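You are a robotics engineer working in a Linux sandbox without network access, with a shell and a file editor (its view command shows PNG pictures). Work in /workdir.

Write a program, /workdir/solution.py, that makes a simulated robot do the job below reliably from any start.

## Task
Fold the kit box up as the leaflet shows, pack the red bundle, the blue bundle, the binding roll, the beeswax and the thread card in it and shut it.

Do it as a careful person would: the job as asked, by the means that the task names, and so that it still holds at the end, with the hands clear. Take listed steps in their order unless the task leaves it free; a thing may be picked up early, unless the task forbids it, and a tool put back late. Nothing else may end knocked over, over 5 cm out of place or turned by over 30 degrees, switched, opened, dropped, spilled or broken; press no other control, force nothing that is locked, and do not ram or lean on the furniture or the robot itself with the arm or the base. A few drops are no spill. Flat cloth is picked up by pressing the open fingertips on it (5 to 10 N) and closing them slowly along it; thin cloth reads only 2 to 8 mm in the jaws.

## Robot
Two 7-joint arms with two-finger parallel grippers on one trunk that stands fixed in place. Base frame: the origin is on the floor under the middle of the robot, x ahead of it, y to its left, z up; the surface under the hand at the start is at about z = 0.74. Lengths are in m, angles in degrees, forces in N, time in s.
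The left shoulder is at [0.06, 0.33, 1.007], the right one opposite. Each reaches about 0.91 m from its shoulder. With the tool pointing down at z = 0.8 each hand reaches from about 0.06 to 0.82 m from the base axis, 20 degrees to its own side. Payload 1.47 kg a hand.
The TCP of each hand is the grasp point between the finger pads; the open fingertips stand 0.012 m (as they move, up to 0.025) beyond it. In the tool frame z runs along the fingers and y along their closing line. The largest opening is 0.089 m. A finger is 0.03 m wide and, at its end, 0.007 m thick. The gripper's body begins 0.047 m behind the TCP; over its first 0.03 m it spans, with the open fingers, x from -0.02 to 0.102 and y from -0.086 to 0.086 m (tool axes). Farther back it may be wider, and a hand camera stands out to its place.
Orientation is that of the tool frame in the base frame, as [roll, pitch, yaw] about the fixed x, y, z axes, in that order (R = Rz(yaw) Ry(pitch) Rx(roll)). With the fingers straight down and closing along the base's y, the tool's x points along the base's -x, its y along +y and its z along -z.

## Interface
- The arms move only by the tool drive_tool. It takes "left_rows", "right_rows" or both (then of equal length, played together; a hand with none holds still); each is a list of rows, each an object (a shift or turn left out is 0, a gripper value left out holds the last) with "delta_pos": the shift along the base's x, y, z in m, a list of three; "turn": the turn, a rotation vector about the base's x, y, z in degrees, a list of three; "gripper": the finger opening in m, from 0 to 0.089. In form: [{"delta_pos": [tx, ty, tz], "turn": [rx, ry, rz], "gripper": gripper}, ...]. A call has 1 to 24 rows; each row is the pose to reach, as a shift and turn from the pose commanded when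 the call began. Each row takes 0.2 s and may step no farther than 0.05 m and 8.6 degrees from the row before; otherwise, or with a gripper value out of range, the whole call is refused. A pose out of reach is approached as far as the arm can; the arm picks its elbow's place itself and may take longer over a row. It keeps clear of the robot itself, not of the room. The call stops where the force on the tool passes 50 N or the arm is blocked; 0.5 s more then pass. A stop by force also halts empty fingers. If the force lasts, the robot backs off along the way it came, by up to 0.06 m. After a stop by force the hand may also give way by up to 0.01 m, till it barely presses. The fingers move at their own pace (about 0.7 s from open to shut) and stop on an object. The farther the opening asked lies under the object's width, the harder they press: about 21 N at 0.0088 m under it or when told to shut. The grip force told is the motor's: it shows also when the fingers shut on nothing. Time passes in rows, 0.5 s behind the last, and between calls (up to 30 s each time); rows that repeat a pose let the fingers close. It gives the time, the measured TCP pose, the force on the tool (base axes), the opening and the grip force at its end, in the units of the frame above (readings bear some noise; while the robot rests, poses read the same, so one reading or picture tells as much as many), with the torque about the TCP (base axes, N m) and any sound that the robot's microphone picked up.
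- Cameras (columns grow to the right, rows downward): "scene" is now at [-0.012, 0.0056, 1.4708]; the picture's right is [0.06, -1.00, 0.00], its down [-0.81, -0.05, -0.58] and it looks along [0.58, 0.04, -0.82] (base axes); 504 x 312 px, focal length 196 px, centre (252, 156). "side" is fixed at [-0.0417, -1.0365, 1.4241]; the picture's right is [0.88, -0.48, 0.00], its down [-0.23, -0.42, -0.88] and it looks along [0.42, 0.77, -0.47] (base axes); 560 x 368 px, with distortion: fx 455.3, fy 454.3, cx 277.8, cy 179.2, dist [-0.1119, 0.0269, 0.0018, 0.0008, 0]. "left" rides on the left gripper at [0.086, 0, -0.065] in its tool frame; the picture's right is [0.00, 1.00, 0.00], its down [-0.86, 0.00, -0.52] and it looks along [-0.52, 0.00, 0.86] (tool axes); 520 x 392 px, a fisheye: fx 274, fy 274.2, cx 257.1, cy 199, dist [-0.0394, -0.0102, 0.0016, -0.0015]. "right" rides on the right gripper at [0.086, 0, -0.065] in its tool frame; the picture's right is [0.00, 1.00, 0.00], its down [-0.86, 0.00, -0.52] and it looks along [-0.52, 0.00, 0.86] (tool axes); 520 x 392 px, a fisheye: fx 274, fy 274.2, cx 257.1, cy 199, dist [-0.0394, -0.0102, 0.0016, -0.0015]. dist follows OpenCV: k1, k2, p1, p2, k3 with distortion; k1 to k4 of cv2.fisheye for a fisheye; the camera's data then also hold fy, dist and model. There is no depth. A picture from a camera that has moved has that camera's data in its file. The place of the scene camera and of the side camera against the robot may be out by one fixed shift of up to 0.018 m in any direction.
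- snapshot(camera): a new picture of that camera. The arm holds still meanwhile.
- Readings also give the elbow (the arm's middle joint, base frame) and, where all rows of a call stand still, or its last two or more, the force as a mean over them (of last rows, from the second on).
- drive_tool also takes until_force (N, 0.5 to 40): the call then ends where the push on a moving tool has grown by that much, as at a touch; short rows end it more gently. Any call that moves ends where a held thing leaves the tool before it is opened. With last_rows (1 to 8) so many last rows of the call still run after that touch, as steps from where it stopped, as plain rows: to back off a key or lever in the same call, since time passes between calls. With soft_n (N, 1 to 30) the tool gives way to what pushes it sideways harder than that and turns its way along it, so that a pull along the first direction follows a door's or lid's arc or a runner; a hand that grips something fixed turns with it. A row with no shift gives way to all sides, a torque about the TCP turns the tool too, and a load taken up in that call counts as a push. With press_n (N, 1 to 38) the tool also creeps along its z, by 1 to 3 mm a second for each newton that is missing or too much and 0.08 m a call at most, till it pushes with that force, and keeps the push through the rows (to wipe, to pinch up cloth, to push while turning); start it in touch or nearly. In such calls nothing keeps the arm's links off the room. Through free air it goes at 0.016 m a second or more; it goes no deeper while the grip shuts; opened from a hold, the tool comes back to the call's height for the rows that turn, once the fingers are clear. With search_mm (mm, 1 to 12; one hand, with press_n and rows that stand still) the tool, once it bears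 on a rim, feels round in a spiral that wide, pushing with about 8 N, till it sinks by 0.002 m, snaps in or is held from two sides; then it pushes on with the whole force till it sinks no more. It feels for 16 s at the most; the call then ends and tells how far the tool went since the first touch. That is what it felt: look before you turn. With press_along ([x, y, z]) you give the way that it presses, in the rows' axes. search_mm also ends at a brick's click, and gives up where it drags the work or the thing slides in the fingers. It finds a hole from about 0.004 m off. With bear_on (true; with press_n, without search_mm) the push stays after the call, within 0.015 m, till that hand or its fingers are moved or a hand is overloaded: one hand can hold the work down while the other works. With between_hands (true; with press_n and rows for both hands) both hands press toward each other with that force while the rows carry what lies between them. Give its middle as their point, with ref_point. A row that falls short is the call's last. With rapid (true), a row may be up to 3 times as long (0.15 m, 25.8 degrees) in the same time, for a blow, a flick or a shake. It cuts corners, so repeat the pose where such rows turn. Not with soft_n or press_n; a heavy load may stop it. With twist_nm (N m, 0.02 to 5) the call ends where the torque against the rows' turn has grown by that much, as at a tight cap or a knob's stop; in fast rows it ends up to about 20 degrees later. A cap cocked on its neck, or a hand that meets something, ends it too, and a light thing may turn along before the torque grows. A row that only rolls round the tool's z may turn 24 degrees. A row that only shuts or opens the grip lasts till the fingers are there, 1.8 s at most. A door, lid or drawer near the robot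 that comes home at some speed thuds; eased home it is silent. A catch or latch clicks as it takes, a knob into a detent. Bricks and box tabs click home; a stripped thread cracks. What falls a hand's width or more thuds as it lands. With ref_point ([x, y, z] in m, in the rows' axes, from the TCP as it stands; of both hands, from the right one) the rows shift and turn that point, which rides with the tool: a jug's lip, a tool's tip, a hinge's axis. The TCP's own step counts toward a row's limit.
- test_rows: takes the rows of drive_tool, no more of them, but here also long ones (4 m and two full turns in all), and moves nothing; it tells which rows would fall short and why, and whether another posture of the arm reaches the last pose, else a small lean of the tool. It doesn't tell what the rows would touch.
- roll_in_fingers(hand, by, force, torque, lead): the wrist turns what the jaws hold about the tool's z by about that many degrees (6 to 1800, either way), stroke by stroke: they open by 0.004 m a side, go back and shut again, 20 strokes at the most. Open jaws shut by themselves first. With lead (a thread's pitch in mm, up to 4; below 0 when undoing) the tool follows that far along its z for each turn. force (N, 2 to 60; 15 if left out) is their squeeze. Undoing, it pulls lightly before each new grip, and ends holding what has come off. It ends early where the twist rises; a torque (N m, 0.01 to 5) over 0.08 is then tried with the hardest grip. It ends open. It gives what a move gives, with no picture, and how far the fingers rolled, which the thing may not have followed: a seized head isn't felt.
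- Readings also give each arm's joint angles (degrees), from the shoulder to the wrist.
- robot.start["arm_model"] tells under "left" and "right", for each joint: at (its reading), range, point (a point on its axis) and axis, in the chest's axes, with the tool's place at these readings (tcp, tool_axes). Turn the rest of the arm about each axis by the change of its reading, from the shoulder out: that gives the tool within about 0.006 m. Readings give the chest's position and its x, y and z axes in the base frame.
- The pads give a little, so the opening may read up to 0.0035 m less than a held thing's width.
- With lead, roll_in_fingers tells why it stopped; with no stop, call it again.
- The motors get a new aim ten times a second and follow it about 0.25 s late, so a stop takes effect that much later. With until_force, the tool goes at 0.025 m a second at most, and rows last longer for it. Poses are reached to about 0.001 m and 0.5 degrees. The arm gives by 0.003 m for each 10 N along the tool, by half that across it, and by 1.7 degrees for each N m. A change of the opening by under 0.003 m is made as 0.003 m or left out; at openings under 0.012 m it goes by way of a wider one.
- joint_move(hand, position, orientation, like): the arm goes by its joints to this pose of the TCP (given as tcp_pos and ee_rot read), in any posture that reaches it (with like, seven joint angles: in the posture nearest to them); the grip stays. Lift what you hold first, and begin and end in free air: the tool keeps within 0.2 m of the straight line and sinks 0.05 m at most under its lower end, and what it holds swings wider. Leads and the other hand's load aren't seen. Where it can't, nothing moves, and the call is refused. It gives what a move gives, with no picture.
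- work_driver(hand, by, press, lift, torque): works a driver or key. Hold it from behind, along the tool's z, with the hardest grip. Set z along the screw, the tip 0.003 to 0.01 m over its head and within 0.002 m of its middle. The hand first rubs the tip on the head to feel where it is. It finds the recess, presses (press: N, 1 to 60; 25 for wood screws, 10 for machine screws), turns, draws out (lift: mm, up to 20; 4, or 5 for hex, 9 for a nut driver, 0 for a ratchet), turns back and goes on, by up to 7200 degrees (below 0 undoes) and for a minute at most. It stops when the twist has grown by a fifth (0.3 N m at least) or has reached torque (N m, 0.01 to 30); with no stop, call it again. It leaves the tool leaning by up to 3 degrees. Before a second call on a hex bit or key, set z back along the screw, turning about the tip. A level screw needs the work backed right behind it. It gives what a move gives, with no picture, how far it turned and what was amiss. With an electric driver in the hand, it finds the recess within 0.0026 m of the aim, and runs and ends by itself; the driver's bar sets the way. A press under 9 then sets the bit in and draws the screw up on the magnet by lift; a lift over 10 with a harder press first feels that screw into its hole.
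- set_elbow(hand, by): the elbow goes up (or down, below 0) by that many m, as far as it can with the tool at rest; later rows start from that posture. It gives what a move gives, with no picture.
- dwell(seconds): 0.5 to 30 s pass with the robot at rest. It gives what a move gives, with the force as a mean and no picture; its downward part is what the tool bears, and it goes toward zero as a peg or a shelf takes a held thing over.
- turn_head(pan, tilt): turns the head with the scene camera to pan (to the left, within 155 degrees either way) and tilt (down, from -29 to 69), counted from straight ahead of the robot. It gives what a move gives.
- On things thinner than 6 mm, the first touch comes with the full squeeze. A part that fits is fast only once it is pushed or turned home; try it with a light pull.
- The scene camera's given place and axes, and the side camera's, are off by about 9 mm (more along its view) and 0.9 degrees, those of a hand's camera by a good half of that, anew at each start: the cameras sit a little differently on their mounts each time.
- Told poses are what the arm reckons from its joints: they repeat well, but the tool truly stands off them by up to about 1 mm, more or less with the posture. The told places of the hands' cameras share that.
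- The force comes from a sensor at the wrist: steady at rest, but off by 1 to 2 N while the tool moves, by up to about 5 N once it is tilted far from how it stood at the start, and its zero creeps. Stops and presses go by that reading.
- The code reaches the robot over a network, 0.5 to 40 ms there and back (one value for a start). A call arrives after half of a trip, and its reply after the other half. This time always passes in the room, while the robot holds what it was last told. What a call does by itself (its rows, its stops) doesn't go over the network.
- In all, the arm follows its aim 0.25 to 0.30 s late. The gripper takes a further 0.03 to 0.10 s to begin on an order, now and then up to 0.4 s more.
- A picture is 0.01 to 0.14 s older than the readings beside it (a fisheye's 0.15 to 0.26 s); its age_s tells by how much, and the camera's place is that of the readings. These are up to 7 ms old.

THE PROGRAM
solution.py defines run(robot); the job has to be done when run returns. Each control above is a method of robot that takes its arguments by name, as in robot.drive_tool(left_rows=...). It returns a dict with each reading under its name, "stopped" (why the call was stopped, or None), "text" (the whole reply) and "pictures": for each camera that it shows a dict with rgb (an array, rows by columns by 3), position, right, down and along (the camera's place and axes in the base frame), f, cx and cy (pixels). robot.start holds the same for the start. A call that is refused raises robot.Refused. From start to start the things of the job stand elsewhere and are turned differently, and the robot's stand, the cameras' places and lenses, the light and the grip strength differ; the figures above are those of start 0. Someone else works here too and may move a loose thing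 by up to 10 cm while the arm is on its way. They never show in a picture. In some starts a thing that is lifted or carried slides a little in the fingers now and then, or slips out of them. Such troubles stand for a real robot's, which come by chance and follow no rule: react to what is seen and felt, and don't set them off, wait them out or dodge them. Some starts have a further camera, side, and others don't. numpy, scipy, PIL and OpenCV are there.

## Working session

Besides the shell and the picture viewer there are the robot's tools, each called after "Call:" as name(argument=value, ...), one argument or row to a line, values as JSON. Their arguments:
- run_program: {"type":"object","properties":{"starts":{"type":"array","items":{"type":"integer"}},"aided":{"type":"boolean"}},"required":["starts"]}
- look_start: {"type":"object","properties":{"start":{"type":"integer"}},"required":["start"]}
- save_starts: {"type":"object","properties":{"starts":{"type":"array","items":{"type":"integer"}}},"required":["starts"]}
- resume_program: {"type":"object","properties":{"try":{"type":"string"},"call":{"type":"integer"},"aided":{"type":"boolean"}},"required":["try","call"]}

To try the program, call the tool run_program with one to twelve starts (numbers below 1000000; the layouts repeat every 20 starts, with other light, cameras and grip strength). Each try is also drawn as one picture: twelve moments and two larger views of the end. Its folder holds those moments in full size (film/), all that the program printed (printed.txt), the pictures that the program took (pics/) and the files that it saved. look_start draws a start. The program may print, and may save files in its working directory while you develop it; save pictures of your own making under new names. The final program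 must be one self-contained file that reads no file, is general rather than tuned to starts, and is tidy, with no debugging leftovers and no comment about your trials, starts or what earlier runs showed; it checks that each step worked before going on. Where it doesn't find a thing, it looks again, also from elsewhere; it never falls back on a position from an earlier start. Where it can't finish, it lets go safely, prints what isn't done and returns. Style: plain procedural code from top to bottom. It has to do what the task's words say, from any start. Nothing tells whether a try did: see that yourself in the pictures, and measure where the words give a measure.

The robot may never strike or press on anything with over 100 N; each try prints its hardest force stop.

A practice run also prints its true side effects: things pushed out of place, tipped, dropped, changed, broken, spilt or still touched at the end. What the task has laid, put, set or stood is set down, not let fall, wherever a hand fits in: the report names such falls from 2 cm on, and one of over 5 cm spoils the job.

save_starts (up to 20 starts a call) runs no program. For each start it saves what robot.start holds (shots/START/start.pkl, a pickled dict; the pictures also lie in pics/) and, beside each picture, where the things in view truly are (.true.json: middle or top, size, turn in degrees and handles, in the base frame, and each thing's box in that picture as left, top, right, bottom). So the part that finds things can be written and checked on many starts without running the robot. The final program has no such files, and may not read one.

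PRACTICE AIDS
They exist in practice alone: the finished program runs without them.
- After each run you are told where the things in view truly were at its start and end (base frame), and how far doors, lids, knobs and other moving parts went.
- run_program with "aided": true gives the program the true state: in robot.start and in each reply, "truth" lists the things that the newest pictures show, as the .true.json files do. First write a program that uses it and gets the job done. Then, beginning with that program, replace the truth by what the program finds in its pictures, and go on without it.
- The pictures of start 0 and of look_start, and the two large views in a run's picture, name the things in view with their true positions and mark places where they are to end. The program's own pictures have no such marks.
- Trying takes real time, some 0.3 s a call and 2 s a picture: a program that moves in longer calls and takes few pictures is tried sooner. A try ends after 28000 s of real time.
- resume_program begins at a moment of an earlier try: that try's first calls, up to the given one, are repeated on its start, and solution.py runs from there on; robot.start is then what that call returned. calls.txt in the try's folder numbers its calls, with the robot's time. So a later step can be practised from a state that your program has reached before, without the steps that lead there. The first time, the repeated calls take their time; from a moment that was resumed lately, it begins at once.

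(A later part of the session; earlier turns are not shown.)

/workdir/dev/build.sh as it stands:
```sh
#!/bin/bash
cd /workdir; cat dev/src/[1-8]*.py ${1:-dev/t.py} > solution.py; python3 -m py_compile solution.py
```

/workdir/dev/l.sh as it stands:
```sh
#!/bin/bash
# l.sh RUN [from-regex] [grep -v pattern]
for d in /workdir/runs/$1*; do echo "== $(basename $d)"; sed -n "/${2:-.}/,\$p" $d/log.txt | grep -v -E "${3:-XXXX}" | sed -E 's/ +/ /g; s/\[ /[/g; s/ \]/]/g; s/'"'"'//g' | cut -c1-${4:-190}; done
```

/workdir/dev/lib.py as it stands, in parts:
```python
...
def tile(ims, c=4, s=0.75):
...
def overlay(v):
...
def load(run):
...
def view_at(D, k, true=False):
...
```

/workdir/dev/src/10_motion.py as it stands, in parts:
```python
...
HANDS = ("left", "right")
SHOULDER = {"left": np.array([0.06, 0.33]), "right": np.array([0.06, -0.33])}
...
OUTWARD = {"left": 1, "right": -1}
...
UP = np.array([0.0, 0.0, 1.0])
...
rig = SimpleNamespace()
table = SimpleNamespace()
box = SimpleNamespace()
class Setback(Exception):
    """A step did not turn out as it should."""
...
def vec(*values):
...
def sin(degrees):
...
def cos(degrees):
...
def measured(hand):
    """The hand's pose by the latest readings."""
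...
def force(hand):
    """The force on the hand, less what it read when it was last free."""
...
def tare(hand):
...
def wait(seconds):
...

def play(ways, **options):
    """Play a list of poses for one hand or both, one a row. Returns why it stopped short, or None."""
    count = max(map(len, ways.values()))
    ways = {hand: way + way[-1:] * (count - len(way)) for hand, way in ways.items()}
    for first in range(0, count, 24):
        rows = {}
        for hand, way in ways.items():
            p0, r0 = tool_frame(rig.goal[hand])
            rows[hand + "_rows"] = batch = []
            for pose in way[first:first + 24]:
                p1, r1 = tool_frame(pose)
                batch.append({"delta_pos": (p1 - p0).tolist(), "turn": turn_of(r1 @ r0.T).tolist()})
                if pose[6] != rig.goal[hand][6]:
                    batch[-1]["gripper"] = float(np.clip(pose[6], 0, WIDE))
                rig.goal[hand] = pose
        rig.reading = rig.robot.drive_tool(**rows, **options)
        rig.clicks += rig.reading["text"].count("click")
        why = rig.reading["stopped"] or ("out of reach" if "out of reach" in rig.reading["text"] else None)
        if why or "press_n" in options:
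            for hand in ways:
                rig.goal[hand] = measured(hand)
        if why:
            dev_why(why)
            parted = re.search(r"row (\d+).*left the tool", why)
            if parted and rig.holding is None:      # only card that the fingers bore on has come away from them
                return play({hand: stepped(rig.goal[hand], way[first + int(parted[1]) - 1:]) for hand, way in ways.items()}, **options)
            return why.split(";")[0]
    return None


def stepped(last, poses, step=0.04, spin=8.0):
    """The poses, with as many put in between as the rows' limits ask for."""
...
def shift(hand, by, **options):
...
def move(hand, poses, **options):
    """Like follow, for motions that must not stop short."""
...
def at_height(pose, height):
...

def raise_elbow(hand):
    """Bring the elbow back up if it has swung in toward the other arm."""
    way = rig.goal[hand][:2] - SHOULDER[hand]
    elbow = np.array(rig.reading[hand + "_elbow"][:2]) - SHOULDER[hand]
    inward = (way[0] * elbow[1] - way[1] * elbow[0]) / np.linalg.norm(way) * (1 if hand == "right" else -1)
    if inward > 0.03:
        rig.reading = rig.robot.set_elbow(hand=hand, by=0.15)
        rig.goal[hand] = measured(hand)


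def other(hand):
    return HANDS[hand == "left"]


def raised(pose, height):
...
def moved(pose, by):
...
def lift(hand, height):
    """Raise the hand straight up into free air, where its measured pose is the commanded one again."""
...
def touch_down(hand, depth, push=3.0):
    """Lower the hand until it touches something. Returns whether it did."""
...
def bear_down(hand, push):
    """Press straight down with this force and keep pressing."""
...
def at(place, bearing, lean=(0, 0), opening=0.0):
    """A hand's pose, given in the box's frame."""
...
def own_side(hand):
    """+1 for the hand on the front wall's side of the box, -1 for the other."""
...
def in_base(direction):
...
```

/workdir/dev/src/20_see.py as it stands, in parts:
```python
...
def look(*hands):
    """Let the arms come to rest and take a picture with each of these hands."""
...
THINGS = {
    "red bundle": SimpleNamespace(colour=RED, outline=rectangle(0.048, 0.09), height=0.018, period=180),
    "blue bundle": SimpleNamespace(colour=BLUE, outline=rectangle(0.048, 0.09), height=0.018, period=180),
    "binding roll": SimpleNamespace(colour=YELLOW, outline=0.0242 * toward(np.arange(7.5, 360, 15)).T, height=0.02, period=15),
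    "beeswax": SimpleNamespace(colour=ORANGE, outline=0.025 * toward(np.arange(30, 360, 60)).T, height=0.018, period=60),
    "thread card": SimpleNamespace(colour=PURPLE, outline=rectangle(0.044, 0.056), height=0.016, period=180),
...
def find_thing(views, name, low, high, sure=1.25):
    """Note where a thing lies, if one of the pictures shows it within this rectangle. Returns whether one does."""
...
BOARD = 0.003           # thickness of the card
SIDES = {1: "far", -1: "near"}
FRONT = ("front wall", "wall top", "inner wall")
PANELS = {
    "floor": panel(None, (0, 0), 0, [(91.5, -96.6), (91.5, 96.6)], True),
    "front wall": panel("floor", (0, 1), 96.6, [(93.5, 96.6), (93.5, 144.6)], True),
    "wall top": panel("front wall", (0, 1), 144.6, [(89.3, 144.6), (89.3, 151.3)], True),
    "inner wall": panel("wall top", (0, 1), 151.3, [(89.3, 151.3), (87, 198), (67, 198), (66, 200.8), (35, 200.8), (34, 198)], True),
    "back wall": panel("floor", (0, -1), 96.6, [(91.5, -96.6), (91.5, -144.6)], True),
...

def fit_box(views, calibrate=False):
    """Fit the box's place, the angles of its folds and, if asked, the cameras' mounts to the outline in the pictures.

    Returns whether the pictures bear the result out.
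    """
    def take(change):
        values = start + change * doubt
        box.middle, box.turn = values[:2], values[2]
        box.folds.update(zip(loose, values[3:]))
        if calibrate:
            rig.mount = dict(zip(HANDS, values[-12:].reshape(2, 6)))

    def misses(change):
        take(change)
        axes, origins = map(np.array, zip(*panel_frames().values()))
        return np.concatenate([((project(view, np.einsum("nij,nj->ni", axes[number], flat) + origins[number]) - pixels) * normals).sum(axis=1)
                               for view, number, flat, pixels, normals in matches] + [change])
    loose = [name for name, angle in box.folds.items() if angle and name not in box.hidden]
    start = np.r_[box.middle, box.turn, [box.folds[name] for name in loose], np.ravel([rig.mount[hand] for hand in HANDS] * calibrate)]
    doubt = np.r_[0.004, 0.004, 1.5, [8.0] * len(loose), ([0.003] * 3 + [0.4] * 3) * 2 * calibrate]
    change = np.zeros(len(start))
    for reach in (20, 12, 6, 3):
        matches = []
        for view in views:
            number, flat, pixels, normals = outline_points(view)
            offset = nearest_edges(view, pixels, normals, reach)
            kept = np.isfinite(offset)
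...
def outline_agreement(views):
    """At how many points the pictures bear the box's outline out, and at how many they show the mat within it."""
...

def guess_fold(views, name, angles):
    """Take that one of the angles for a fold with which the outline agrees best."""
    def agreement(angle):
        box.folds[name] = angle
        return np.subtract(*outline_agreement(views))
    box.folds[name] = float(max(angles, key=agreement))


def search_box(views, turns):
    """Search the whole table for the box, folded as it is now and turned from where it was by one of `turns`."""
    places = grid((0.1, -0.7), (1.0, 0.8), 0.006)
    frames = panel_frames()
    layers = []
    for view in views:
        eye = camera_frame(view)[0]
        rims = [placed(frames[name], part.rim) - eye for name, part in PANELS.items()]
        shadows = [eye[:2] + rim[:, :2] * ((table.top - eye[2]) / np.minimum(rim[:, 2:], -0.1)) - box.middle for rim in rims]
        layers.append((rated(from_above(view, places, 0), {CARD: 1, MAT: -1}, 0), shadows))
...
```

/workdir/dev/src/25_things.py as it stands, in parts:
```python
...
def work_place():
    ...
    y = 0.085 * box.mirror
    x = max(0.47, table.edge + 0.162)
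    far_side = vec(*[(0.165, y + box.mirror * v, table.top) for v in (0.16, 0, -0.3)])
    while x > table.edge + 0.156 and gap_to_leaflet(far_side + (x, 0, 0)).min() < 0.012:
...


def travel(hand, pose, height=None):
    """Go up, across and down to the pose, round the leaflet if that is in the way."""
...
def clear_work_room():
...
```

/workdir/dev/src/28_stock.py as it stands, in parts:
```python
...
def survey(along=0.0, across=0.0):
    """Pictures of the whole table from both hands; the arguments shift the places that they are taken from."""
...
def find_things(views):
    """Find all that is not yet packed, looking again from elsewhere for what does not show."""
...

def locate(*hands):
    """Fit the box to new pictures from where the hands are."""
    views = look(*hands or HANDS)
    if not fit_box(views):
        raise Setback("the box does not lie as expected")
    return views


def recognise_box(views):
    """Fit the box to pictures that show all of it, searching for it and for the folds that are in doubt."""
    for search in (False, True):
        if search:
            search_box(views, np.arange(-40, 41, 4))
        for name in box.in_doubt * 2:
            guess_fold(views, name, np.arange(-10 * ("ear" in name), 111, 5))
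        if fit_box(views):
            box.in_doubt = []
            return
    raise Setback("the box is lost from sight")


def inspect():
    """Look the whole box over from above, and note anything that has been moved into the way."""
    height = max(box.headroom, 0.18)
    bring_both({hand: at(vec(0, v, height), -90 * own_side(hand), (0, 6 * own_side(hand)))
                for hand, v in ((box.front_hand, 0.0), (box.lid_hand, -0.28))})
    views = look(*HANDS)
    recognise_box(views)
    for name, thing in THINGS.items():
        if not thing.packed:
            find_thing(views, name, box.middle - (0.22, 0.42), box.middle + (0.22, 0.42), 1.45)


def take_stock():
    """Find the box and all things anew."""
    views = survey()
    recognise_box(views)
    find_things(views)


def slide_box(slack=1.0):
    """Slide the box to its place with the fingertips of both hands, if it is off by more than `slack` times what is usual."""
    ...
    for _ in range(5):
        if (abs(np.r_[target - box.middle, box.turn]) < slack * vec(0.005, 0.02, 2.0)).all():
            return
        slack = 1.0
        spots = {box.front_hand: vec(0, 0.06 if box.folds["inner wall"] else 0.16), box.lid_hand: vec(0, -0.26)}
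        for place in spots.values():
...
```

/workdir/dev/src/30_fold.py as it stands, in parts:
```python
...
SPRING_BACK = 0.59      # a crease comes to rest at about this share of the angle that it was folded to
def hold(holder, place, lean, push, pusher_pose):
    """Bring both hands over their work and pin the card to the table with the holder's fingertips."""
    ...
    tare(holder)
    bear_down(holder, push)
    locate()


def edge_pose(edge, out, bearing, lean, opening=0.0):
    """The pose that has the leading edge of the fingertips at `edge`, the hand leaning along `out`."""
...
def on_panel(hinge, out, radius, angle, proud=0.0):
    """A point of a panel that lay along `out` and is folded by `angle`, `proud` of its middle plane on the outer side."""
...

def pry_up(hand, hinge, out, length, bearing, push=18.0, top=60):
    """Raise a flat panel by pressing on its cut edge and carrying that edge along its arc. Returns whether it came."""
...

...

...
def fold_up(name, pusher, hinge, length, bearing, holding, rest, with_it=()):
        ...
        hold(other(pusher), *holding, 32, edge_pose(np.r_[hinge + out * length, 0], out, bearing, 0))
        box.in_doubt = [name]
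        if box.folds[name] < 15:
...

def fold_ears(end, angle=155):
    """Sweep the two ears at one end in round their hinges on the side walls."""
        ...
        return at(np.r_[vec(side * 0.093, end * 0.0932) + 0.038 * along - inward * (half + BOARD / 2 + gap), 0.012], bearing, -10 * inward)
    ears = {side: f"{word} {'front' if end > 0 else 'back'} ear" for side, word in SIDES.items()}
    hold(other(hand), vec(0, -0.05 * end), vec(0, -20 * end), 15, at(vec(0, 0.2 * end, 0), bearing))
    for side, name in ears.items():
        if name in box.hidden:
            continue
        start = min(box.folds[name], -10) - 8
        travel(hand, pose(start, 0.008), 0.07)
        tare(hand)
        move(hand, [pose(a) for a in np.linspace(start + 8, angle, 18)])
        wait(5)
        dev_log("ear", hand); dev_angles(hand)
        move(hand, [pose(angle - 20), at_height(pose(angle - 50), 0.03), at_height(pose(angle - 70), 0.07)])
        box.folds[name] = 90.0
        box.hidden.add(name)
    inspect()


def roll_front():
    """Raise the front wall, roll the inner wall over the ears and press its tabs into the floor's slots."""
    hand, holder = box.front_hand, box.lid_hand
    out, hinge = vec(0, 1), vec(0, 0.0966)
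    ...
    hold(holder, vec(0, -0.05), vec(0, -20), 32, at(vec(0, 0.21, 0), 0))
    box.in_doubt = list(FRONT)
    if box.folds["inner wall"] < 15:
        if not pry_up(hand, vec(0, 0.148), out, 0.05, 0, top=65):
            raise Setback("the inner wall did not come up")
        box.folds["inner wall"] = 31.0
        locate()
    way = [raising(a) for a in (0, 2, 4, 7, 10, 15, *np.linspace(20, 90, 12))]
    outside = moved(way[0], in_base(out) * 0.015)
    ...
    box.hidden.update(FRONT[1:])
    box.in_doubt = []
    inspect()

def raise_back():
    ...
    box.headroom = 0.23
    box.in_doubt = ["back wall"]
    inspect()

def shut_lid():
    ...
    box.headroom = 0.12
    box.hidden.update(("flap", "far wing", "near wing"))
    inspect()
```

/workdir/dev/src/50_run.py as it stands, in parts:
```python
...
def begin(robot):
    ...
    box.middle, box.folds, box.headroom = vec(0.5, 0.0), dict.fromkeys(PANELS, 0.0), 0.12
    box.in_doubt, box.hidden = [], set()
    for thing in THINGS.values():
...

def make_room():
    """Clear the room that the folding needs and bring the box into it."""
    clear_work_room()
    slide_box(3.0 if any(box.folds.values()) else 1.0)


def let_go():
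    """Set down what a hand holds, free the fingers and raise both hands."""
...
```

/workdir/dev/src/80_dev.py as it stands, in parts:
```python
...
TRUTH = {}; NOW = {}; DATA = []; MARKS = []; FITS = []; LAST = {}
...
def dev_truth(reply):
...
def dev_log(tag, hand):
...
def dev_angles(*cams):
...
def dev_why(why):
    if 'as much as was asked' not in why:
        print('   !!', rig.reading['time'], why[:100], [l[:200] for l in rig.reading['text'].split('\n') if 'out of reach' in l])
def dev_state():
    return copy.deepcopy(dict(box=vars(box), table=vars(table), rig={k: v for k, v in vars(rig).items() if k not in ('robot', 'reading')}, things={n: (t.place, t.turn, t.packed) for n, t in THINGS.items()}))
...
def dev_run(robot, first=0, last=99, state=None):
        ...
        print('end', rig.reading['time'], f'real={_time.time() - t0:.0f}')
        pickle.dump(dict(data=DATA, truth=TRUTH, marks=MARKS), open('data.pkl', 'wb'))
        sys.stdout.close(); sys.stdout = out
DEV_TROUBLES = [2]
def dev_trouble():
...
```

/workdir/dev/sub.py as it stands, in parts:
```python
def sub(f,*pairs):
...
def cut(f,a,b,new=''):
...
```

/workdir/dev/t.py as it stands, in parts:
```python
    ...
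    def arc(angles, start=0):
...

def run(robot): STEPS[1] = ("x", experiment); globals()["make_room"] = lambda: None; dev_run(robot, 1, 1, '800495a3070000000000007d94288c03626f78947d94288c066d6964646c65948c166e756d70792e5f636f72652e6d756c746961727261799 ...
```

```bash
cd /workdir && cat > /tmp/x.py <<'E'
def experiment():
    hand = box.front_hand; out = vec(1, 0); hinge = vec(0.0915, 0); length = 0.0485
    locate()
    for push, down, lean, rows in ((18, 2, -2, 7), (18, 2, -2, 2), (18, 6, -2, 7), (18, 6, -2, 2), (18, 6, 1, 7), (18, 6, -6, 7), (15, 6, -2, 7), (15, 6, -2, 2), (15, 6, 1, 2), (12, 6, -2, 2), (18, 2, -2, 7)):
        inward = -in_base(out)
        press = dict(press_n=push, press_along=inward.tolist())
        beside = edge_pose(np.r_[hinge + out * (length + 0.005), 0.008] + (0, -0.008, 0), out, -90, lean)
        move(hand, [raised(beside, rig.goal[hand][2] - table.top), beside])
        touch_down(hand, 0.02)
        shift(hand, 0.002 * inward - down * 0.001 * UP)
        for k in range(2):
            play({hand: [moved(rig.goal[hand], inward * 0.001 * min(1, k / 3)) for k in range(1, 7)]}, **press)
        dev_log(f'{push} {down} {lean} {rows}', hand)
        if force(hand) @ inward > -8: return
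        up = force(hand)[2] * 0.0003 + 0.0105
        play({hand: [moved(rig.goal[hand], UP * up * k / rows + inward * 0.0012 * (k / rows) ** 2) for k in range(1, rows + 1)]}, **press)
        dev_truth(rig.robot.snapshot(camera=box.lid_hand)); dev_truth(rig.robot.snapshot(camera=hand))
        a = TRUTH['kit box left side']['now']
        print('      angle', a, 'overlap', round(48.5 * sin(a) - (rig.goal[hand][2] - table.top) * 1000, 1), np.round(force(hand), 1))
        shift(hand, -inward * 0.004 - UP * 0.004)
        move(hand, [moved(rig.goal[hand], -inward * 0.012 + 0.01 * UP)]); lift(hand, 0.1)
        locate()
E
sed -i 's/DEV_TROUBLES = \[2\]/DEV_TROUBLES = [int(globals().get("DEV_MAX", 2))]/' dev/src/80_dev.py; sed -i "s/globals()\[\"make_room\"\] = lambda: None; /globals()[\"make_room\"] = lambda: None; DEV_TROUBLES[0] = 0; /" dev/resume.py; python3 dev/resume.py 041_start49 '#24' 1 /tmp/x.py
```

```text
time 145.3 ['115 145.3 s dwell']
```

Call:
resume_program(
  try="041_start49",
  call=115,
  aided=true,
)

```text
start 49: the program ran to its end; ended at 297 s after 168 calls; force stops 0; side effects: kit box is still touched; picture: runs/044_start49/film.png
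truly, at the start (base frame, m): kit box middle [0.427, 0.108, 0.741], turned -178.0 degrees; red bundle middle [0.385, 0.39, 0.749], turned 114.0 degrees; kit box inside top [0.428, 0.107, 0.743], turned -178.0 degrees; blue bundle middle [0.536, 0.391, 0.749], turned -58.0 degrees; binding roll middle [0.49, -0.332, 0.75], turned 164.0 degrees; beeswax middle [0.638, -0.173, 0.749], turned -67.0 degrees; thread card middle [0.71, -0.169, 0.748], turned -169.0 degrees; kit box inner wall middle [0.422, 0.283, 0.741], turned to 0.0 degrees (shut 90.0, open 0.0); kit box wall top middle [0.422, 0.257, 0.741], turned to -0.0 degrees (shut 90.0, open 0.0); kit box front wall middle [0.423, 0.229, 0.741], turned to -0.0 degrees (shut 90.0, open 0.0); kit box left front ear middle [0.539, 0.235, 0.741], turned to -0.0 degrees (shut 90.0, open 0.0); kit box lid middle [0.436, -0.128, 0.741], turned to 0.0 degrees (shut 90.0, open 0.0); kit box right front ear middle [0.308, 0.227, 0.741], turned to -0.0 degrees (shut 90.0, open 0.0); kit box left lid wing middle [0.541, -0.127, 0.741], turned to 0.0 degrees (shut 90.0, open 0.0); kit box back wall middle [0.432, -0.012, 0.741], turned to -0.0 degrees (shut 90.0, open 0.0); kit box right lid wing middle [0.33, -0.135, 0.741], turned to 0.0 degrees (shut 90.0, open 0.0)
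truly, at the end (base frame, m): kit box middle [0.463, 0.088, 0.741], turned -174.0 degrees; red bundle middle [0.385, 0.39, 0.749], turned 114.0 degrees; kit box inside top [0.463, 0.086, 0.743], turned -174.0 degrees; blue bundle middle [0.536, 0.391, 0.749], turned -58.0 degrees; binding roll middle [0.489, -0.362, 0.75], turned 160.0 degrees; beeswax middle [0.694, -0.261, 0.749], turned -114.0 degrees; thread card middle [0.71, -0.169, 0.748], turned -169.0 degrees; kit box right side middle [0.348, 0.075, 0.742], turned to 0.0 degrees (shut 90.0, open 0.0); kit box back wall middle [0.476, -0.032, 0.741], turned to 0.0 degrees (shut 90.0, open 0.0); kit box left side middle [0.578, 0.1, 0.741], turned to 0.0 degrees (shut 90.0, open 0.0); kit box right back ear middle [0.361, -0.045, 0.742], turned to 0.1 degrees (shut 90.0, open 0.0); kit box front wall middle [0.45, 0.208, 0.742], turned to 0.1 degrees (shut 90.0, open 0.0); kit box left back ear middle [0.591, -0.019, 0.742], turned to 0.0 degrees (shut 90.0, open 0.0); kit box right front ear middle [0.335, 0.197, 0.742], turned to 0.0 degrees (shut 90.0, open 0.0); kit box leaflet middle [0.772, 0.149, 0.873], turned -85.0 degrees; kit box wall top middle [0.447, 0.235, 0.742], turned to -0.0 degrees (shut 90.0, open 0.0)
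truly, parts that move: kit box inner wall turns from 90 (shut) to 0 (open) degrees: 0 at the start, 0 to 0 on the way, 0 at the end; kit box wall top turns from 90 (shut) to 0 (open) degrees: -0 at the start, -0 to -0 on the way, -0 at the end; kit box front wall turns from 90 (shut) to 0 (open) degrees: -0 at the start, -0 to 0.1 on the way, 0.1 at the end; kit box left front ear turns from 90 (shut) to 0 (open) degrees: -0 at the start, -0 to -0 on the way, -0 at the end; kit box lid turns from 90 (shut) to 0 (open) degrees: 0 at the start, 0 to 0 on the way, 0 at the end; kit box right front ear turns from 90 (shut) to 0 (open) degrees: -0 at the start, -0 to -0 on the way, 0 at the end; kit box left lid wing turns from 90 (shut) to 0 (open) degrees: 0 at the start, 0 to 0 on the way, 0 at the end; kit box back wall turns from 90 (shut) to 0 (open) degrees: -0 at the start, -0 to -0 on the way, 0 at the end
```

```bash
cd /workdir && dev/l.sh 044_start49 . "XXX" 90 | cut -c1-90 | sed -E 's/fit#[0-9]+ [0-9/]+ [0-9.]+px//' | head -50
```

```text
== 044_start49
1 x t=145.3 real=0
  at [0.473 0.08] -0.4 err [-1.6 0.] 0.6 
 18 2 -2 7 t=154.5 l [142.6 -4.4 0.8] F [17.5 -0.5 -0.1] 0.0 
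 angle 12.9 overlap 0.5 [16.6 -0.3 -1.1]
  at [0.471 0.082] 0.7 err [-1.2 0.8] 0.7 
 18 2 -2 2 t=169.4 l [143.6 -5.3 1.3] F [17.6 -2. -0.1] 0.0 
 angle 13.1 overlap 0.5 [16.6 -0.4 -1.3]
  at [0.469 0.083] 1.2 err [-1.6 -0.] 0.2 
 18 6 -2 7 t=182.4 l [144.3 -6.5 -0.2] F [18. -2.7 2.4] 0.0 
 angle 11.3 overlap 0.6 [17.4 -2. -0.8]
  at [0.468 0.084] 2.1 err [-1.4 -0.2] 0.1 
 18 6 -2 2 t=196.4 l [145.1 -8. -0.1] F [17.8 -3.7 3.2] 0.0 
 angle 9.5 overlap 0.8 [15.6 -0.8 -1.]
  at [0.465 0.085] 3.1 err [-1.2 0.9] 0.1 
 18 6 1 7 t=209.4 l [144.7 -7.9 -0.4] F [18.2 -3.2 2.4] 0.0 
 angle 11.6 overlap 1.5 [17.8 -1.6 -1.]
  at [0.464 0.085] 3.6 err [-0.7 0.5] 0.6 
 18 6 -6 7 t=223.4 l [144.9 -8. 0.2] F [17.9 -3.1 2.6] 0.0 
 angle 10.7 overlap 0.5 [18.6 -2. -0.7]
  at [0.463 0.086] 4.4 err [-1. 0.6] 0.4 
 15 6 -2 7 t=237.4 l [145.5 -7.6 -0.2] F [15.1 -2.8 4.4] 0.0 
 angle 10.8 overlap 0.8 [15.4 -2.7 -1.5]
  at [0.463 0.087] 4.8 err [-0.9 0.6] -0.2 
 15 6 -2 2 t=251.6 l [145.5 -7.6 -0.1] F [15.4 -2.2 4.8] 0.0 
 angle 10.2 overlap 1.1 [15.3 -2.8 -1.2]
  at [0.463 0.087] 5.2 err [-1.1 0.8] 0.2 
 15 6 1 2 t=264.9 l [145.1 -7.7 -0.3] F [15.7 -3.4 2.8] 0.0 
 angle 10.1 overlap 1.2 [14.9 -1.7 -1.2]
  at [0.463 0.087] 5.4 err [-1.2 0.1] 0.4 
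 12 6 -2 2 t=278.0 l [145.9 -8.5 -0.3] F [12.4 -2.2 5.9] 0.0 
 angle 10.6 overlap 1.0 [14.5 -2.5 -1.6]
  at [0.463 0.087] 5.8 err [-1. 0.4] -0.2 
 18 2 -2 7 t=291.1 l [144.1 -6.2 0.8] F [17.9 -2.9 0.6] 0.0 
 angle 14.4 overlap 1.0 [17.4 -1. -1.1]
  at [0.462 0.088] 6.7 err [-1.3 0.3] 0.7 
end 297.1 real=279
```

```bash
cd /workdir
dev/l.sh 041_start41 "^2 the near" "spot|true|File" 150 | sed -n 2,22p | sed -E 's/at \[[^]]*\]//; s/\{.*//'; dev/l.sh 041_start42 "^1 the far" "spot|true|File|left the" 150 | grep fit | tail -7 | sed -E 's/\{.*//'; dev/l.sh 041_start49 "^2 the near" "spot|true|File" 150 | sed -n 5,12p | sed -E 's/at \[[^]]*\]//; s/\{.*//'; dev/l.sh 041_start56 "out of reach" "spot|true|File|left the" 150 | grep fit | sed -E 's/\{.*//'; grep -h "out of reach" runs/041_start{56,49}/log.txt | cut -c60-330
```

```text
2 the near side t=301.6 real=504
 fit#41 235/0 0.72px  -0.9 err [-0.1 0.3] 0.1 fs=88(87) ffe=-11(-12) fbe=-14(-12) 
 fit#43 142/0 0.70px  -0.8 err [-0.2 0.8] 0.2 fs=88(87) ffe=-11(-12) fbe=-14(-12) 
 preload 3 t=328.0 l [-142.4 1.4 -0.5] F [-16.7 -1.6 4.9] 0.0 
 pried t=334.0 l [-99.4 0.8 45.2] F [-0.3 -0.1 0.5] 0.0 
the near side: the near side did not come up
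  336.4
 !! 341.1 stopped in row 3 (right hand): the held thing left the tool; the commanded pose is now the measured []
 fit#47 409/6 0.50px  -1.9 err [-1.3 1.4] 0.1 fs=88(87) ffe=-13(-12) fbe=-14(-12) ns=27(31) 
 fit#49 202/0 0.50px  -1.9 err [-0.3 0.3] 0.1 fs=88(87) ffe=-11(-12) fbe=-14(-12) ns=36(31) 
 fit#51 105/0 0.26px  -2.1 err [-3.4 -1.4] -0.1 fs=84(87) ffe=-11(-12) fbe=-12(-12) ns=41(31) 
 overfolded t=390.1 l [-63.9 0.8 22.] F [0.1 -0.1 0.1] 0.0 
 fit#53 324/1 0.49px  -2.5 err [-2.1 2.4] -0.5 fs=87(87) ffe=-13(-12) fbe=-14(-12) ns=33(31) nfe=3(0) nbe=-11(0) 
 fit#55 188/0 0.59px  -2.4 err [-1.7 0.4] -0.4 fs=87(87) ffe=-13(-12) fbe=-14(-12) ns=37(31) nfe=-1(0) nbe=-4(0) 
 fit#57 103/0 0.30px  -2.3 err [-2.9 -1.2] -0.3 fs=84(87) ffe=-13(-12) fbe=-12(-12) ns=40(31) nfe=-1(0) nbe=-5(0) 
 overfolded t=432.3 l [-58.5 0.2 11.] F [-0.1 0.1 0.1] 0.0 
 fit#59 319/1 0.50px  -2.8 err [-1.2 2.3] -0.8 fs=87(87) ffe=-13(-12) fbe=-14(-12) ns=34(31) nfe=3(0) nbe=-11(0) 
 fit#61 194/1 0.69px  -2.7 err [-0.9 0.8] -0.7 fs=87(87) ffe=-13(-12) fbe=-14(-12) ns=36(31) nfe=0(0) nbe=-4(0) 
 fit#63 95/0 0.44px  -3.3 err [-6.5 -0.5] -1.3 fs=80(87) ffe=-13(-12) fbe=-11(-12) ns=46(31) nfe=-1(0) nbe=-4(0) 
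 overfolded t=478.1 l [-57.6 0.8 9.8] F [0.1 -0.1 0.1] 0.0 
 fit#65 317/0 0.50px  -2.9 err [-1. 2.5] 0.1 fs=87(87) ffe=-13(-12) fbe=-14(-12) ns=34(31) nfe=2(0) nbe=-11(0) 
 fit#17 154/0 0.49px at [0.54 0.091] 1.4 err [-0.2 2.] -0.6 
 fit#21 361/0 0.50px at [0.535 0.087] 2.5 err [0.1 -0.7] -0.5 fs=53(0) 
 fit#23 167/20 0.63px at [0.534 0.089] 2.6 err [-1.2 0.7] -0.4 fs=81(0) 
 fit#25 71/27 0.55px at [0.538 0.093] 2.3 err [-0.1 2.6] -0.7 fs=89(0) 
 fit#29 374/0 0.50px at [0.537 0.087] 2.5 err [0.7 -0.6] -0.5 fs=53(0) 
 fit#31 176/20 0.63px at [0.535 0.089] 2.5 err [-0.7 0.8] -0.5 fs=81(0) 
 fit#33 65/27 0.44px at [0.539 0.092] 2.4 err [-0.6 2.5] -0.6 fs=88(0) 
 preload 3 t=321.4 r [-142. 0.7 0.3] F [-16.9 -1.7 4.8] 0.0 
 pried t=327.3 r [-101.4 -0. 46.2] F [-6.5 -2.3 6.5] 0.0 
 fit#48 93/0 0.26px  3.0 err [-3.9 1.4] -0.0 fs=81(85) ffe=-7(-8) fbe=-8(-8) ns=45(34) 
 overfolded t=347.0 r [-63.3 0.3 21.5] F [-0.1 0.2 0.3] 0.0 
 fit#50 332/1 0.29px  3.5 err [-0.5 -0.9] 0.5 fs=87(85) ffe=-8(-8) fbe=-11(-8) ns=39(34) nfe=-1(0) nbe=-6(0) 
 fit#52 204/0 0.64px  3.5 err [-0.4 -0.2] 0.5 fs=87(85) ffe=-8(-8) fbe=-11(-8) ns=38(34) nfe=-1(0) nbe=-3(0) 
 fit#54 96/0 0.27px  3.3 err [-4.5 2.4] 0.3 fs=81(85) ffe=-8(-8) fbe=-7(-8) ns=44(34) nfe=-3(0) nbe=-3(0) 
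 overfolded t=391.2 r [-56.6 1. 16.7] F [-3. -2.8 11.3] 0.0 
 fit#58 75/135 1.96px at [0.345 0.103] 5.2 err [-44.3 9.7] 16.2 fw=110(52) iw=25(71) fs=12(87) ns=122(81) 
 fit#58 323/27 0.26px at [0.388 0.093] -11.0 err [-1.2 0.4] -0.0 fw=58(52) iw=40(71) fs=86(87) ns=87(81) 
 fit#60 157/26 0.47px at [0.39 0.094] -11.3 err [0.6 0.5] -0.3 fw=82(52) iw=40(71) fs=89(87) ns=83(84) 
 fit#64 320/27 0.27px at [0.388 0.093] -11.1 err [-0.7 0.2] -0.1 fw=57(52) iw=40(71) fs=86(87) ns=86(84) 
 fit#66 173/23 0.44px at [0.389 0.093] -11.3 err [0.4 0.3] -0.3 fw=89(52) iw=25(71) fs=89(87) ns=83(84) 
hed as far as the arm can: row 4 (row 4: joint 1 at its end (1 is at the shoulder); short by 0.009 m and 2.0 degrees)']

ed as far as the arm can: row 3 (row 3: joint 1 at its end (1 is at the shoulder); short by 0.01 m and 0.0 degrees)']
```

```bash
cd /workdir && python3 - <<'E'
import pickle, numpy as np
np.set_printoptions(precision=3, suppress=True, linewidth=200)
s=pickle.load(open('shots/0/start.pkl','rb'))
for h in ('left','right'):
    m=s['arm_model'][h]
    print(h, {k:v for k,v in m.items() if k!='joints'})
    for j in m['joints']: print('  ',j)
E
grep -E " (6[67][0-9])\.[0-9] s" runs/041_start49/calls.txt | tr '\n' ';'; grep -c set_elbow runs/041_start{40,49,56}/calls.txt
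```

```text
left {'at': [85.06, -31.94, -60.99, 119.32, -28.23, 78.87, -145.89], 'range': [[-175.0, 175.0], [-116.0, 118.0], [-175.0, 175.0], [-3.0, 181.0], [-175.0, 175.0], [-95.0, 178.0], [-175.0, 175.0]], 'point': [[0.06, 0.33, 0.0], [0.06, 0.33, 0.0], [0.0467, 0.4844, 0.2486], [0.0943, 0.4669, 0.2621], [0.404, 0.3014, 0.2635], [0.404, 0.3014, 0.2635], [0.4671, 0.2589, 0.1666]], 'axis': [[0.0, 0.0, -1.0], [0.9963, 0.0861, 0.0], [0.0456, -0.5271, -0.8486], [0.4193, 0.7811, -0.4627], [-0.8129, 0.55, 0.1918], [0.5607, 0.828, 0.0017], [-0.002, -0.0007, 1.0]], 'slides': [False, False, False, False, False, False, False], 'tcp': [0.4674, 0.259, 0.0168], 'tool_axes': [[-1.0, -0.0001, -0.002], [-0.0001, 1.0, 0.0007], [0.002, 0.0007, -1.0]]}
455 661.1 s drive_tool;456 662.1 s drive_tool;457 665.5 s drive_tool;458 666.8 s drive_tool;459 667.9 s dwell;460 667.9 s snapshot;461 668.0 s snapshot;462 672.3 s drive_tool;463 673.5 s drive_tool;runs/041_start40/calls.txt:4
runs/041_start49/calls.txt:3
runs/041_start56/calls.txt:1Traceback (most recent call last):
  File "<stdin>", line 7, in <module>
KeyError: 'joints'
```

```bash
cd /workdir && cat > /tmp/a.py <<'E'
exec(open('/workdir/dev/lib.py').read())
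ims=[]
D=load('041_start40')
for k in (126,127,124,125):
    v=view_at(D,k); ims.append(overlay(v))
tile(ims,4,0.8)
E
python3 /tmp/a.py
```

```text
(no output)
```

View /workdir/pics/v.png

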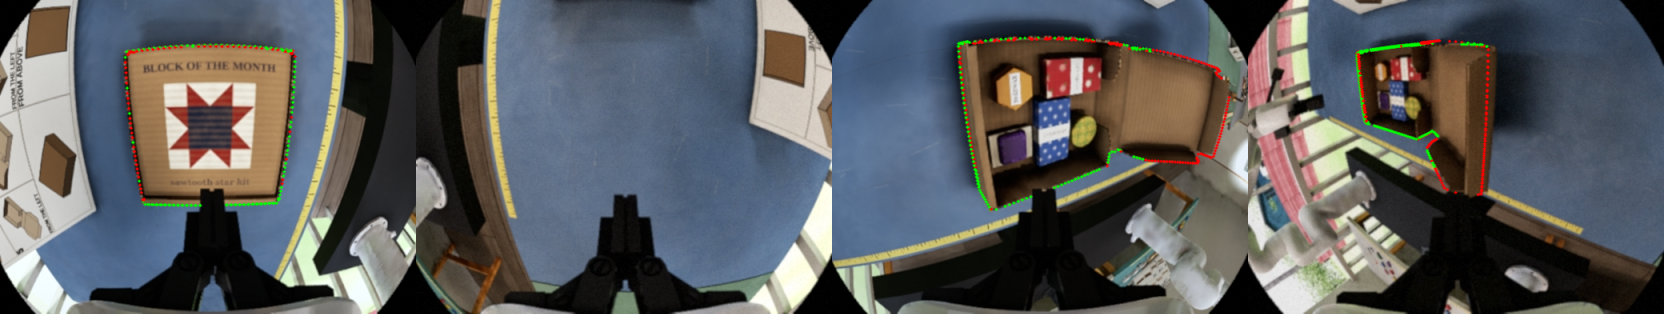

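```bash
cd /workdir && cat dev/v3.py | cut -c1-220 | head -20
```

```text
exec(open('/workdir/dev/lib.py').read())
import json
for s in range(20):
    T={}
    for f in glob.glob(f'/workdir/shots/{s}/pics/*.true.json'): T.update({t['name']:t for t in json.load(open(f))['things']})
    reset(); st=pickle.load(open(f'/workdir/shots/{s}/start.pkl','rb'))
    b=T['kit box']; box.middle=vec(*b['centre'][:2]); box.mirror=1 if abs(b['yaw'])>90 else -1; box.turn=wrap(b['yaw'],180)
    V=[as_view(h,st['pictures'][h]) for h in HANDS]; find_table(V); table.right,table.left=-0.58,0.75
    L=[t for n,t in T.items() if 'leaflet' in n]
    if L: table.leaflet=SimpleNamespace(place=vec(*L[0]['centre'][:2]),turn=L[0]['yaw']+90.)
    else: table.leaflet=None; find_leaflet(V)
    rig.goal={h:vec(0,0,0,0,0,0,0) for h in HANDS}
    for n,t in THINGS.items():
        t.packed=False; t.place=vec(*T[n]['centre'][:2]) if n in T else None; t.turn=(T[n]['yaw']+(90 if 'bundle' in n else 30 if 'wax' in n else 0)) if n in T else 0
    out=[]; t0=time.time()
    for n,t in THINGS.items():
        if t.place is None: out.append('?'); continue
        g=best_grip(n); out.append(('*' if in_the_way(n) else '')+(f"{g[0][0]}{g[2] or ''}{'r' if abs(spun(g[1][4:6],-g[1][3])[1])>1 else ''}{'n' if g[1][6]<width_of(t)+.01 else ''}" if g else 'SLIDE'))
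    print(s,round(table.edge,3),'leaf',None if table.leaflet is None else (np.round(table.leaflet.place,2).tolist(),table.leaflet.turn),'work',work_place().round(3),*out,round(time.time()-t0,1))
```

```bash
cd /workdir && sed -i 's/^    out=\[\]; t0=time.time()/    w=work_place(); fs=vec(*[(0.165+w[0], w[1]+box.mirror*v, table.top) for v in (0.16,0,-0.3)]); print(s, round(table.edge,3), round(w[0]-table.edge,3), np.round(gap_to_leaflet(fs)*1000).tolist(), end=" | "); continue\n    out=[]; t0=time.time()/' dev/v3.py && python3 dev/v3.py
```

```text
0 0.28 0.19 [34.0, 38.0, 56.0] | 1 0.356 0.162 [189.0, 132.0, 80.0] | 2 0.376 0.162 [161.0, 127.0, 119.0] | 3 0.236 0.234 [51.0, 51.0, 75.0] | 4 0.248 0.186 [12.0, 35.0, 246.0] | 5 0.38 0.162 [57.0, 90.0, 201.0] | 6 0.1 0.37 [78.0, 89.0, 245.0] | 7 0.328 0.162 [114.0, 29.0, 18.0] | 8 0.368 0.162 [48.0, 48.0, 89.0] | 9 0.268 0.202 [42.0, 59.0, 169.0] | 10 0.324 0.162 [94.0, 114.0, 157.0] | 11 0.22 0.25 [43.0, 48.0, 197.0] | 12 0.332 0.162 [163.0, 122.0, 133.0] | 13 0.376 0.162 [101.0, 118.0, 195.0] | 14 0.332 0.162 [98.0, 58.0, 69.0] | 15 0.328 0.162 [105.0, 116.0, 150.0] | 16 0.256 0.156 [112.0, 8.0, 3.0] | 17 0.324 0.162 [160.0, 127.0, 208.0] | 18 0.276 0.194 [80.0, 47.0, 180.0] | 19 0.368 0.162 [45.0, 100.0, 221.0] | 
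```

```bash
cd /workdir && cat > /tmp/e.py <<'E'
exec(open('/workdir/dev/sub.py').read())
# --- motion: joint 1 at its end
sub('10_motion.py','''            parted = re.search(r"row (\\d+).*left the tool", why)
            if parted and rig.holding is None:      # only card that the fingers bore on has come away from them
                return play({hand: stepped(rig.goal[hand], way[first + int(parted[1]) - 1:]) for hand, way in ways.items()}, **options)
            return why.split(";")[0]
''','''            # Card that comes away from fingers that only bore on it, or an elbow that can be moved, is no reason to give up.
            parted = rig.holding is None and re.search(r"row (\\d+).*left the tool", why)
            cramped = re.search(r"row (\\d+): joint \\d at its end", rig.reading["text"])
            if not again or not (parted or cramped and any([tend_elbow(hand) for hand in ways])):
                return why.split(";")[0]
            rest = first + int((parted or cramped)[1]) - 1
            return play({hand: stepped(rig.goal[hand], way[rest:]) for hand, way in ways.items()}, again - 1, **options)
''','def play(ways, **options):','def play(ways, again=3, **options):',
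'''        rig.clicks += rig''','''        dev_joints()
        rig.clicks += rig''')
cut('10_motion.py','def raise_elbow','def other(','''def tend_elbow(hand):
    """Move the elbow outward if it has swung toward the other arm or the shoulder is near its end. Returns whether it did."""
    way = rig.goal[hand][:2] - SHOULDER[hand]
    elbow = np.array(rig.reading[hand + "_elbow"][:2]) - SHOULDER[hand]
    inward = OUTWARD[hand] * (way[1] * elbow[0] - way[0] * elbow[1]) / np.linalg.norm(way)
    if inward < 0.03 and abs(rig.reading[hand + "_joint angles"][0]) < 160:
        return False
    rig.reading = rig.robot.set_elbow(hand=hand, by=0.15 if inward > 0.03 else -0.04)
    dev_elbow(hand, inward)
    rig.goal[hand] = measured(hand)
    return True


''')
sub('10_motion.py','raise_elbow','tend_elbow'); sub('25_things.py','raise_elbow','tend_elbow',
'''    x = max(0.47, table.edge + 0.162)
    far_side = vec(*[(0.165, y''','''    spare = 0.012 if box.folds["far side"] else 0.0
    x = max(0.47, table.edge + 0.16 + spare)
    far_side = vec(*[(0.165 - spare, y''')
# --- seeing
sub('20_see.py','''def fit_box(views, calibrate=False):
    """Fit the box's place, the angles of its folds and''','''def fit_box(views, loose=(), calibrate=False):
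    """Fit the box's place, the angles of the `loose` folds and''',
'''    loose = [name for name, angle in box.folds.items() if angle and name not in box.hidden]
''','')
cut('20_see.py','def guess_fold','def search_box','''def guess_folds(views):
    """Take that one of the guesses at the folds with which the outline agrees best."""
    def agreement(guess):
        box.folds.update(guess)
        return np.subtract(*outline_agreement(views))
    box.folds.update(max(box.guesses, key=agreement, default={}))


''')
cut('28_stock.py','def locate(','def slide_box','''def locate(*hands):
    """Fit the box's place to new pictures from where the hands are."""
    views = look(*hands or HANDS)
    if not fit_box(views):
        raise Setback("the box does not lie as expected")
    return views


def recognise_box(views):
    """Fit the box and its folds to pictures that show all of it, searching for it if it has moved."""
    for search in (False, True):
        if search:
            search_box(views, np.arange(-40, 41, 4))
        guess_folds(views)
        if fit_box(views, [name for name, angle in box.folds.items() if angle and name not in box.hidden]):
            return
    raise Setback("the box is lost from sight")


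def inspect():
    """Look the whole box over from two places above it, and note anything that has been moved into the way."""
    height = max(box.headroom, 0.18)
    views = []
    for go, u, v in ((bring_both, -0.05, -0.05), (move_both, 0.05, 0.0)):
        go({box.front_hand: at(vec(u, v, height), -90, (0, 6)), box.lid_hand: at(vec(u - 0.02, v - 0.33, height), 0, (-10, -6))})
        views += look(*HANDS)
    recognise_box(views)
    box.guesses = []
    for name, thing in THINGS.items():
        if not thing.packed:
            find_thing(views[2:], name, box.middle - (0.22, 0.42), box.middle + (0.22, 0.42), 1.45)


def take_stock():
    """Find the box and all things anew."""
    views = survey()
    recognise_box(views)
    find_things(views)
    if box.guesses:
        inspect()


''')
sub('28_stock.py','''slack * vec(0.005, 0.02, 2.0)).all():''','''slack * vec(0.005, 0.02, 2.0)).all() and box.middle[0] > table.edge + 0.153:''',
'vec(0, 0.06 if box.folds["inner wall"] else 0.16)','vec(0, 0.03 if box.folds["inner wall"] else 0.16)')
sub('50_run.py','box.in_doubt, box.hidden','box.guesses, box.hidden','''def make_room():
    """Clear the room that the folding needs and bring the box into it."""
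    clear_work_room()
    slide_box(3.0 if any(box.folds.values()) else 1.0)


''','','''                make_room()
''','''                clear_work_room()
                slide_box(3.0 if box.folds["far side"] and not attempt else 1.0)
''')
# --- folding
sub('30_fold.py','''    bear_down(holder, push)
    locate()
''','''    bear_down(holder, push)
''')
cut('30_fold.py','def pry_up','def fold_ears','''def pry_up(hand, name, hinge, length, bearing, push=17.0):
    """Raise a flat panel by pressing on its cut edge and carrying that edge along its arc."""
    out = PANELS[name].out[:2]
    inward = -in_base(out)
    press = dict(press_n=push, press_along=inward.tolist())
    beside = edge_pose(np.r_[hinge + out * (length + 0.008), 0.012], out, bearing, -0.5)
    move(hand, [raised(beside, rig.goal[hand][2] - table.top), beside])
    if not touch_down(hand, 0.02):
        raise Setback("there is no table beside the card")
    shift(hand, 0.002 * inward - 0.005 * UP)
    for _ in range(3):
        play({hand: [rig.goal[hand]] * 3}, **press)
        beyond = (rig.goal[hand][:3] - beside[:3]) @ inward - 0.008
        dev_log("preload", hand)
        if beyond > 0.014 or -force(hand) @ inward > 0.88 * push:
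            break
    if beyond > 0.014 or -force(hand) @ inward < 0.7 * push:
        raise Setback(f"the finger missed the edge of the {name}")
    box.middle = box.middle + inward[:2] * (beyond - 0.0015)
    unload = force(hand)[2] * 0.0003 * UP
    play({hand: [moved(rig.goal[hand], unload + length * (inward * (1 - cos(a)) + UP * sin(a))) for a in (0, 4, 8, 12, 16, 20, 24)]}, **press)
    dev_log("lifted", hand)
    if -force(hand) @ inward < 0.4 * push:
        raise Setback(f"the finger slipped off the {name}")
    start = math.degrees(math.asin(np.clip((rig.goal[hand][2] - table.top) / length, 0, 1)))
    way = [moved(rig.goal[hand], length * (inward * (cos(start) - cos(a)) + UP * (sin(a) - sin(start)))) for a in np.linspace(start, 60, 8)[1:]]
    move(hand, way + way[-1:] * 2)
    dev_log("pried", hand)
    move(hand, [moved(way[k], -inward * gap) for k, gap in ((5, 0.005), (3, 0.012), (2, 0.022))])
    box.folds[name] = 31.0


def overfold(hand, hinge, out, length, bearing, angle):
    """Push a raised panel over to `angle` and hold it there, so that it springs back to upright."""
    def pose(a):
        edge = on_panel(hinge, out, length - np.interp(a, (30, 70), (0, 0.007)), a, BOARD / 2) - UP * np.interp(a, (30, 70), (0.013, 0))
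        return raised(edge_pose(edge, out, bearing, np.interp(a, (30, 110), (2, 20))), 0.005)
    outside = moved(pose(20), in_base(out) * 0.016)
    move(hand, [at_height(outside, rig.goal[hand][2] - table.top), outside])
    tare(hand)
    move(hand, [pose(a) for a in np.linspace(20, angle, 23)])
    wait(8)
    dev_log("overfolded", hand); dev_angles(hand)
    move(hand, [pose(a) for a in np.linspace(angle, 95, 5)] + [moved(pose(95), in_base(out) * 0.015 + 0.02 * UP)])


def fold_up(name, pusher, hinge, length, bearing, holding, angle, least, ears=()):
    """Crease a panel to `angle`, or farther until it rests at `least`; the other hand holds the card as `holding` says."""
    out = PANELS[name].out[:2]
    for _ in range(4):
        if box.folds[name] >= least:
            return
        hold(other(pusher), *holding, 32, edge_pose(np.r_[hinge + out * length, 0], out, bearing, 0))
        box.guesses = [{name: rest} | dict.fromkeys(ears, bend * (rest > 70)) for rest in range(0, 106, 6) for bend in (-8, -22)[:1 + bool(ears)]]
        if box.folds[name] < 15:
            pry_up(pusher, name, hinge, length, bearing)
        overfold(pusher, hinge, out, length, bearing, angle)
        inspect()
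        if box.folds[name] > least - 20:
            angle = min(angle + (least + 3 - box.folds[name]) / SPRING_BACK, 166)
    raise Setback(f"the {name} does not stay up")


def fold_side(side):
    pusher = box.front_hand if side > 0 else box.lid_hand
    own = own_side(pusher)
    fold_up(SIDES[side] + " side", pusher, vec(side * 0.0915, -own * 0.004), 0.0485, -90 * own,
            (vec(-side * 0.028, -own * 0.012), vec(-14 * side, -16 * own)), 153, 83, [SIDES[side] + " front ear", SIDES[side] + " back ear"])


def fold_wing(side):
    fold_up(SIDES[side] + " wing", box.lid_hand, vec(side * 0.087, -0.24), 0.0385, 90,
            (vec(-side * 0.028, -0.228), vec(-14 * side, 16)), 158, 86)


def fold_flap():
    fold_up("flap", box.lid_hand, vec(0, -0.3276), 0.0385, 0, (vec(0, -0.19), vec(0, 20)), 112, 50)


''')
cut('30_fold.py','''    ears = {side''','def roll_front','''    ears = {side: f"{word} {'front' if end > 0 else 'back'} ear" for side, word in SIDES.items()}
    for _ in range(3):
        unfolded = {side: name for side, name in ears.items() if box.folds[name] < 75}
        if not unfolded:
            box.hidden.update(ears.values())
            return
        hold(other(hand), vec(0, -0.05 * end), vec(0, -20 * end), 15, at(vec(0, 0.2 * end, 0), bearing))
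        box.guesses = [dict(zip(unfolded.values(), rests)) for rests in product((90, -8, -22), repeat=len(unfolded))]
        for side in unfolded:
            travel(hand, pose(-30, 0.008), 0.07)
            tare(hand)
            move(hand, [pose(a) for a in np.linspace(-22, angle, 20)])
            wait(5)
            dev_log("ear", hand); dev_angles(hand)
            move(hand, [pose(angle - 20), at_height(pose(angle - 50), 0.03), at_height(pose(angle - 70), 0.07)])
        inspect()
    raise Setback("the ears do not stay in")


''')
sub('30_fold.py','''    box.in_doubt = list(FRONT)
    if box.folds["inner wall"] < 15:
        if not pry_up(hand, vec(0, 0.148), out, 0.05, 0, top=65):
            raise Setback("the inner wall did not come up")
        box.folds["inner wall"] = 31.0
        locate()
''','''    box.guesses = [dict(zip(FRONT, rests)) for rests in ((0, 0, 0), (0, 0, 31), (25, 5, 35), (52, 5, 45), (52, 28, 71), (90, 90, 90))]
    if box.folds["inner wall"] < 15:
        pry_up(hand, "inner wall", vec(0, 0.148), 0.05, 0)
    lift(hand, 0.12)
    locate(hand)
''','''    box.in_doubt = []
''','''    box.guesses = []
''','''    box.in_doubt = ["back wall"]
''','''    box.guesses = [{"back wall": rest} for rest in range(0, 60, 4)]
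''','''    box.hidden.update(("flap", "far wing", "near wing"))
''','''    box.hidden.update(PANELS)
    box.guesses = [{"lid": rest} for rest in (90, 84, 78, 70, 60, 45)]
''')
sub('20_see.py','''        guess_folds''' if False else 'def guess_folds','def guess_folds')
sub('28_stock.py','if angle and name not in box.hidden]','if angle and name not in box.hidden and not ("ear" in name and angle > 75)]')
sub('80_dev.py','def dev_state():','''JOINTS = []
def dev_joints(): JOINTS.append((rig.reading['time'], MARKS[-1]['k'], *(np.r_[rig.reading[h + '_joint angles'], rig.reading[h + '_elbow'], rig.reading[h + '_tcp_pos']] for h in HANDS)))
def dev_elbow(hand, inward): print('   elbow', hand, round(inward, 3), JOINTS[-1][2 + HANDS.index(hand)][:3] if JOINTS else '', '->', rig.reading[hand + '_joint angles'][:3])
def dev_state():''','marks=MARKS)','marks=MARKS, joints=JOINTS)',"[l[:200] for l in","[l[:300] for l in")
E
python3 /tmp/e.py; sed -i 's/box.in_doubt/box.guesses/' dev/lib.py; sed -i 's/globals()\["make_room"\] = lambda: None/globals().update(clear_work_room=lambda: None, slide_box=lambda s: None)/' dev/resume.py; echo 'def run(robot): dev_run(robot)' > dev/t.py; dev/build.sh; grep -n "in_doubt\|guess_fold(" solution.py
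```

```text
(no output)
```

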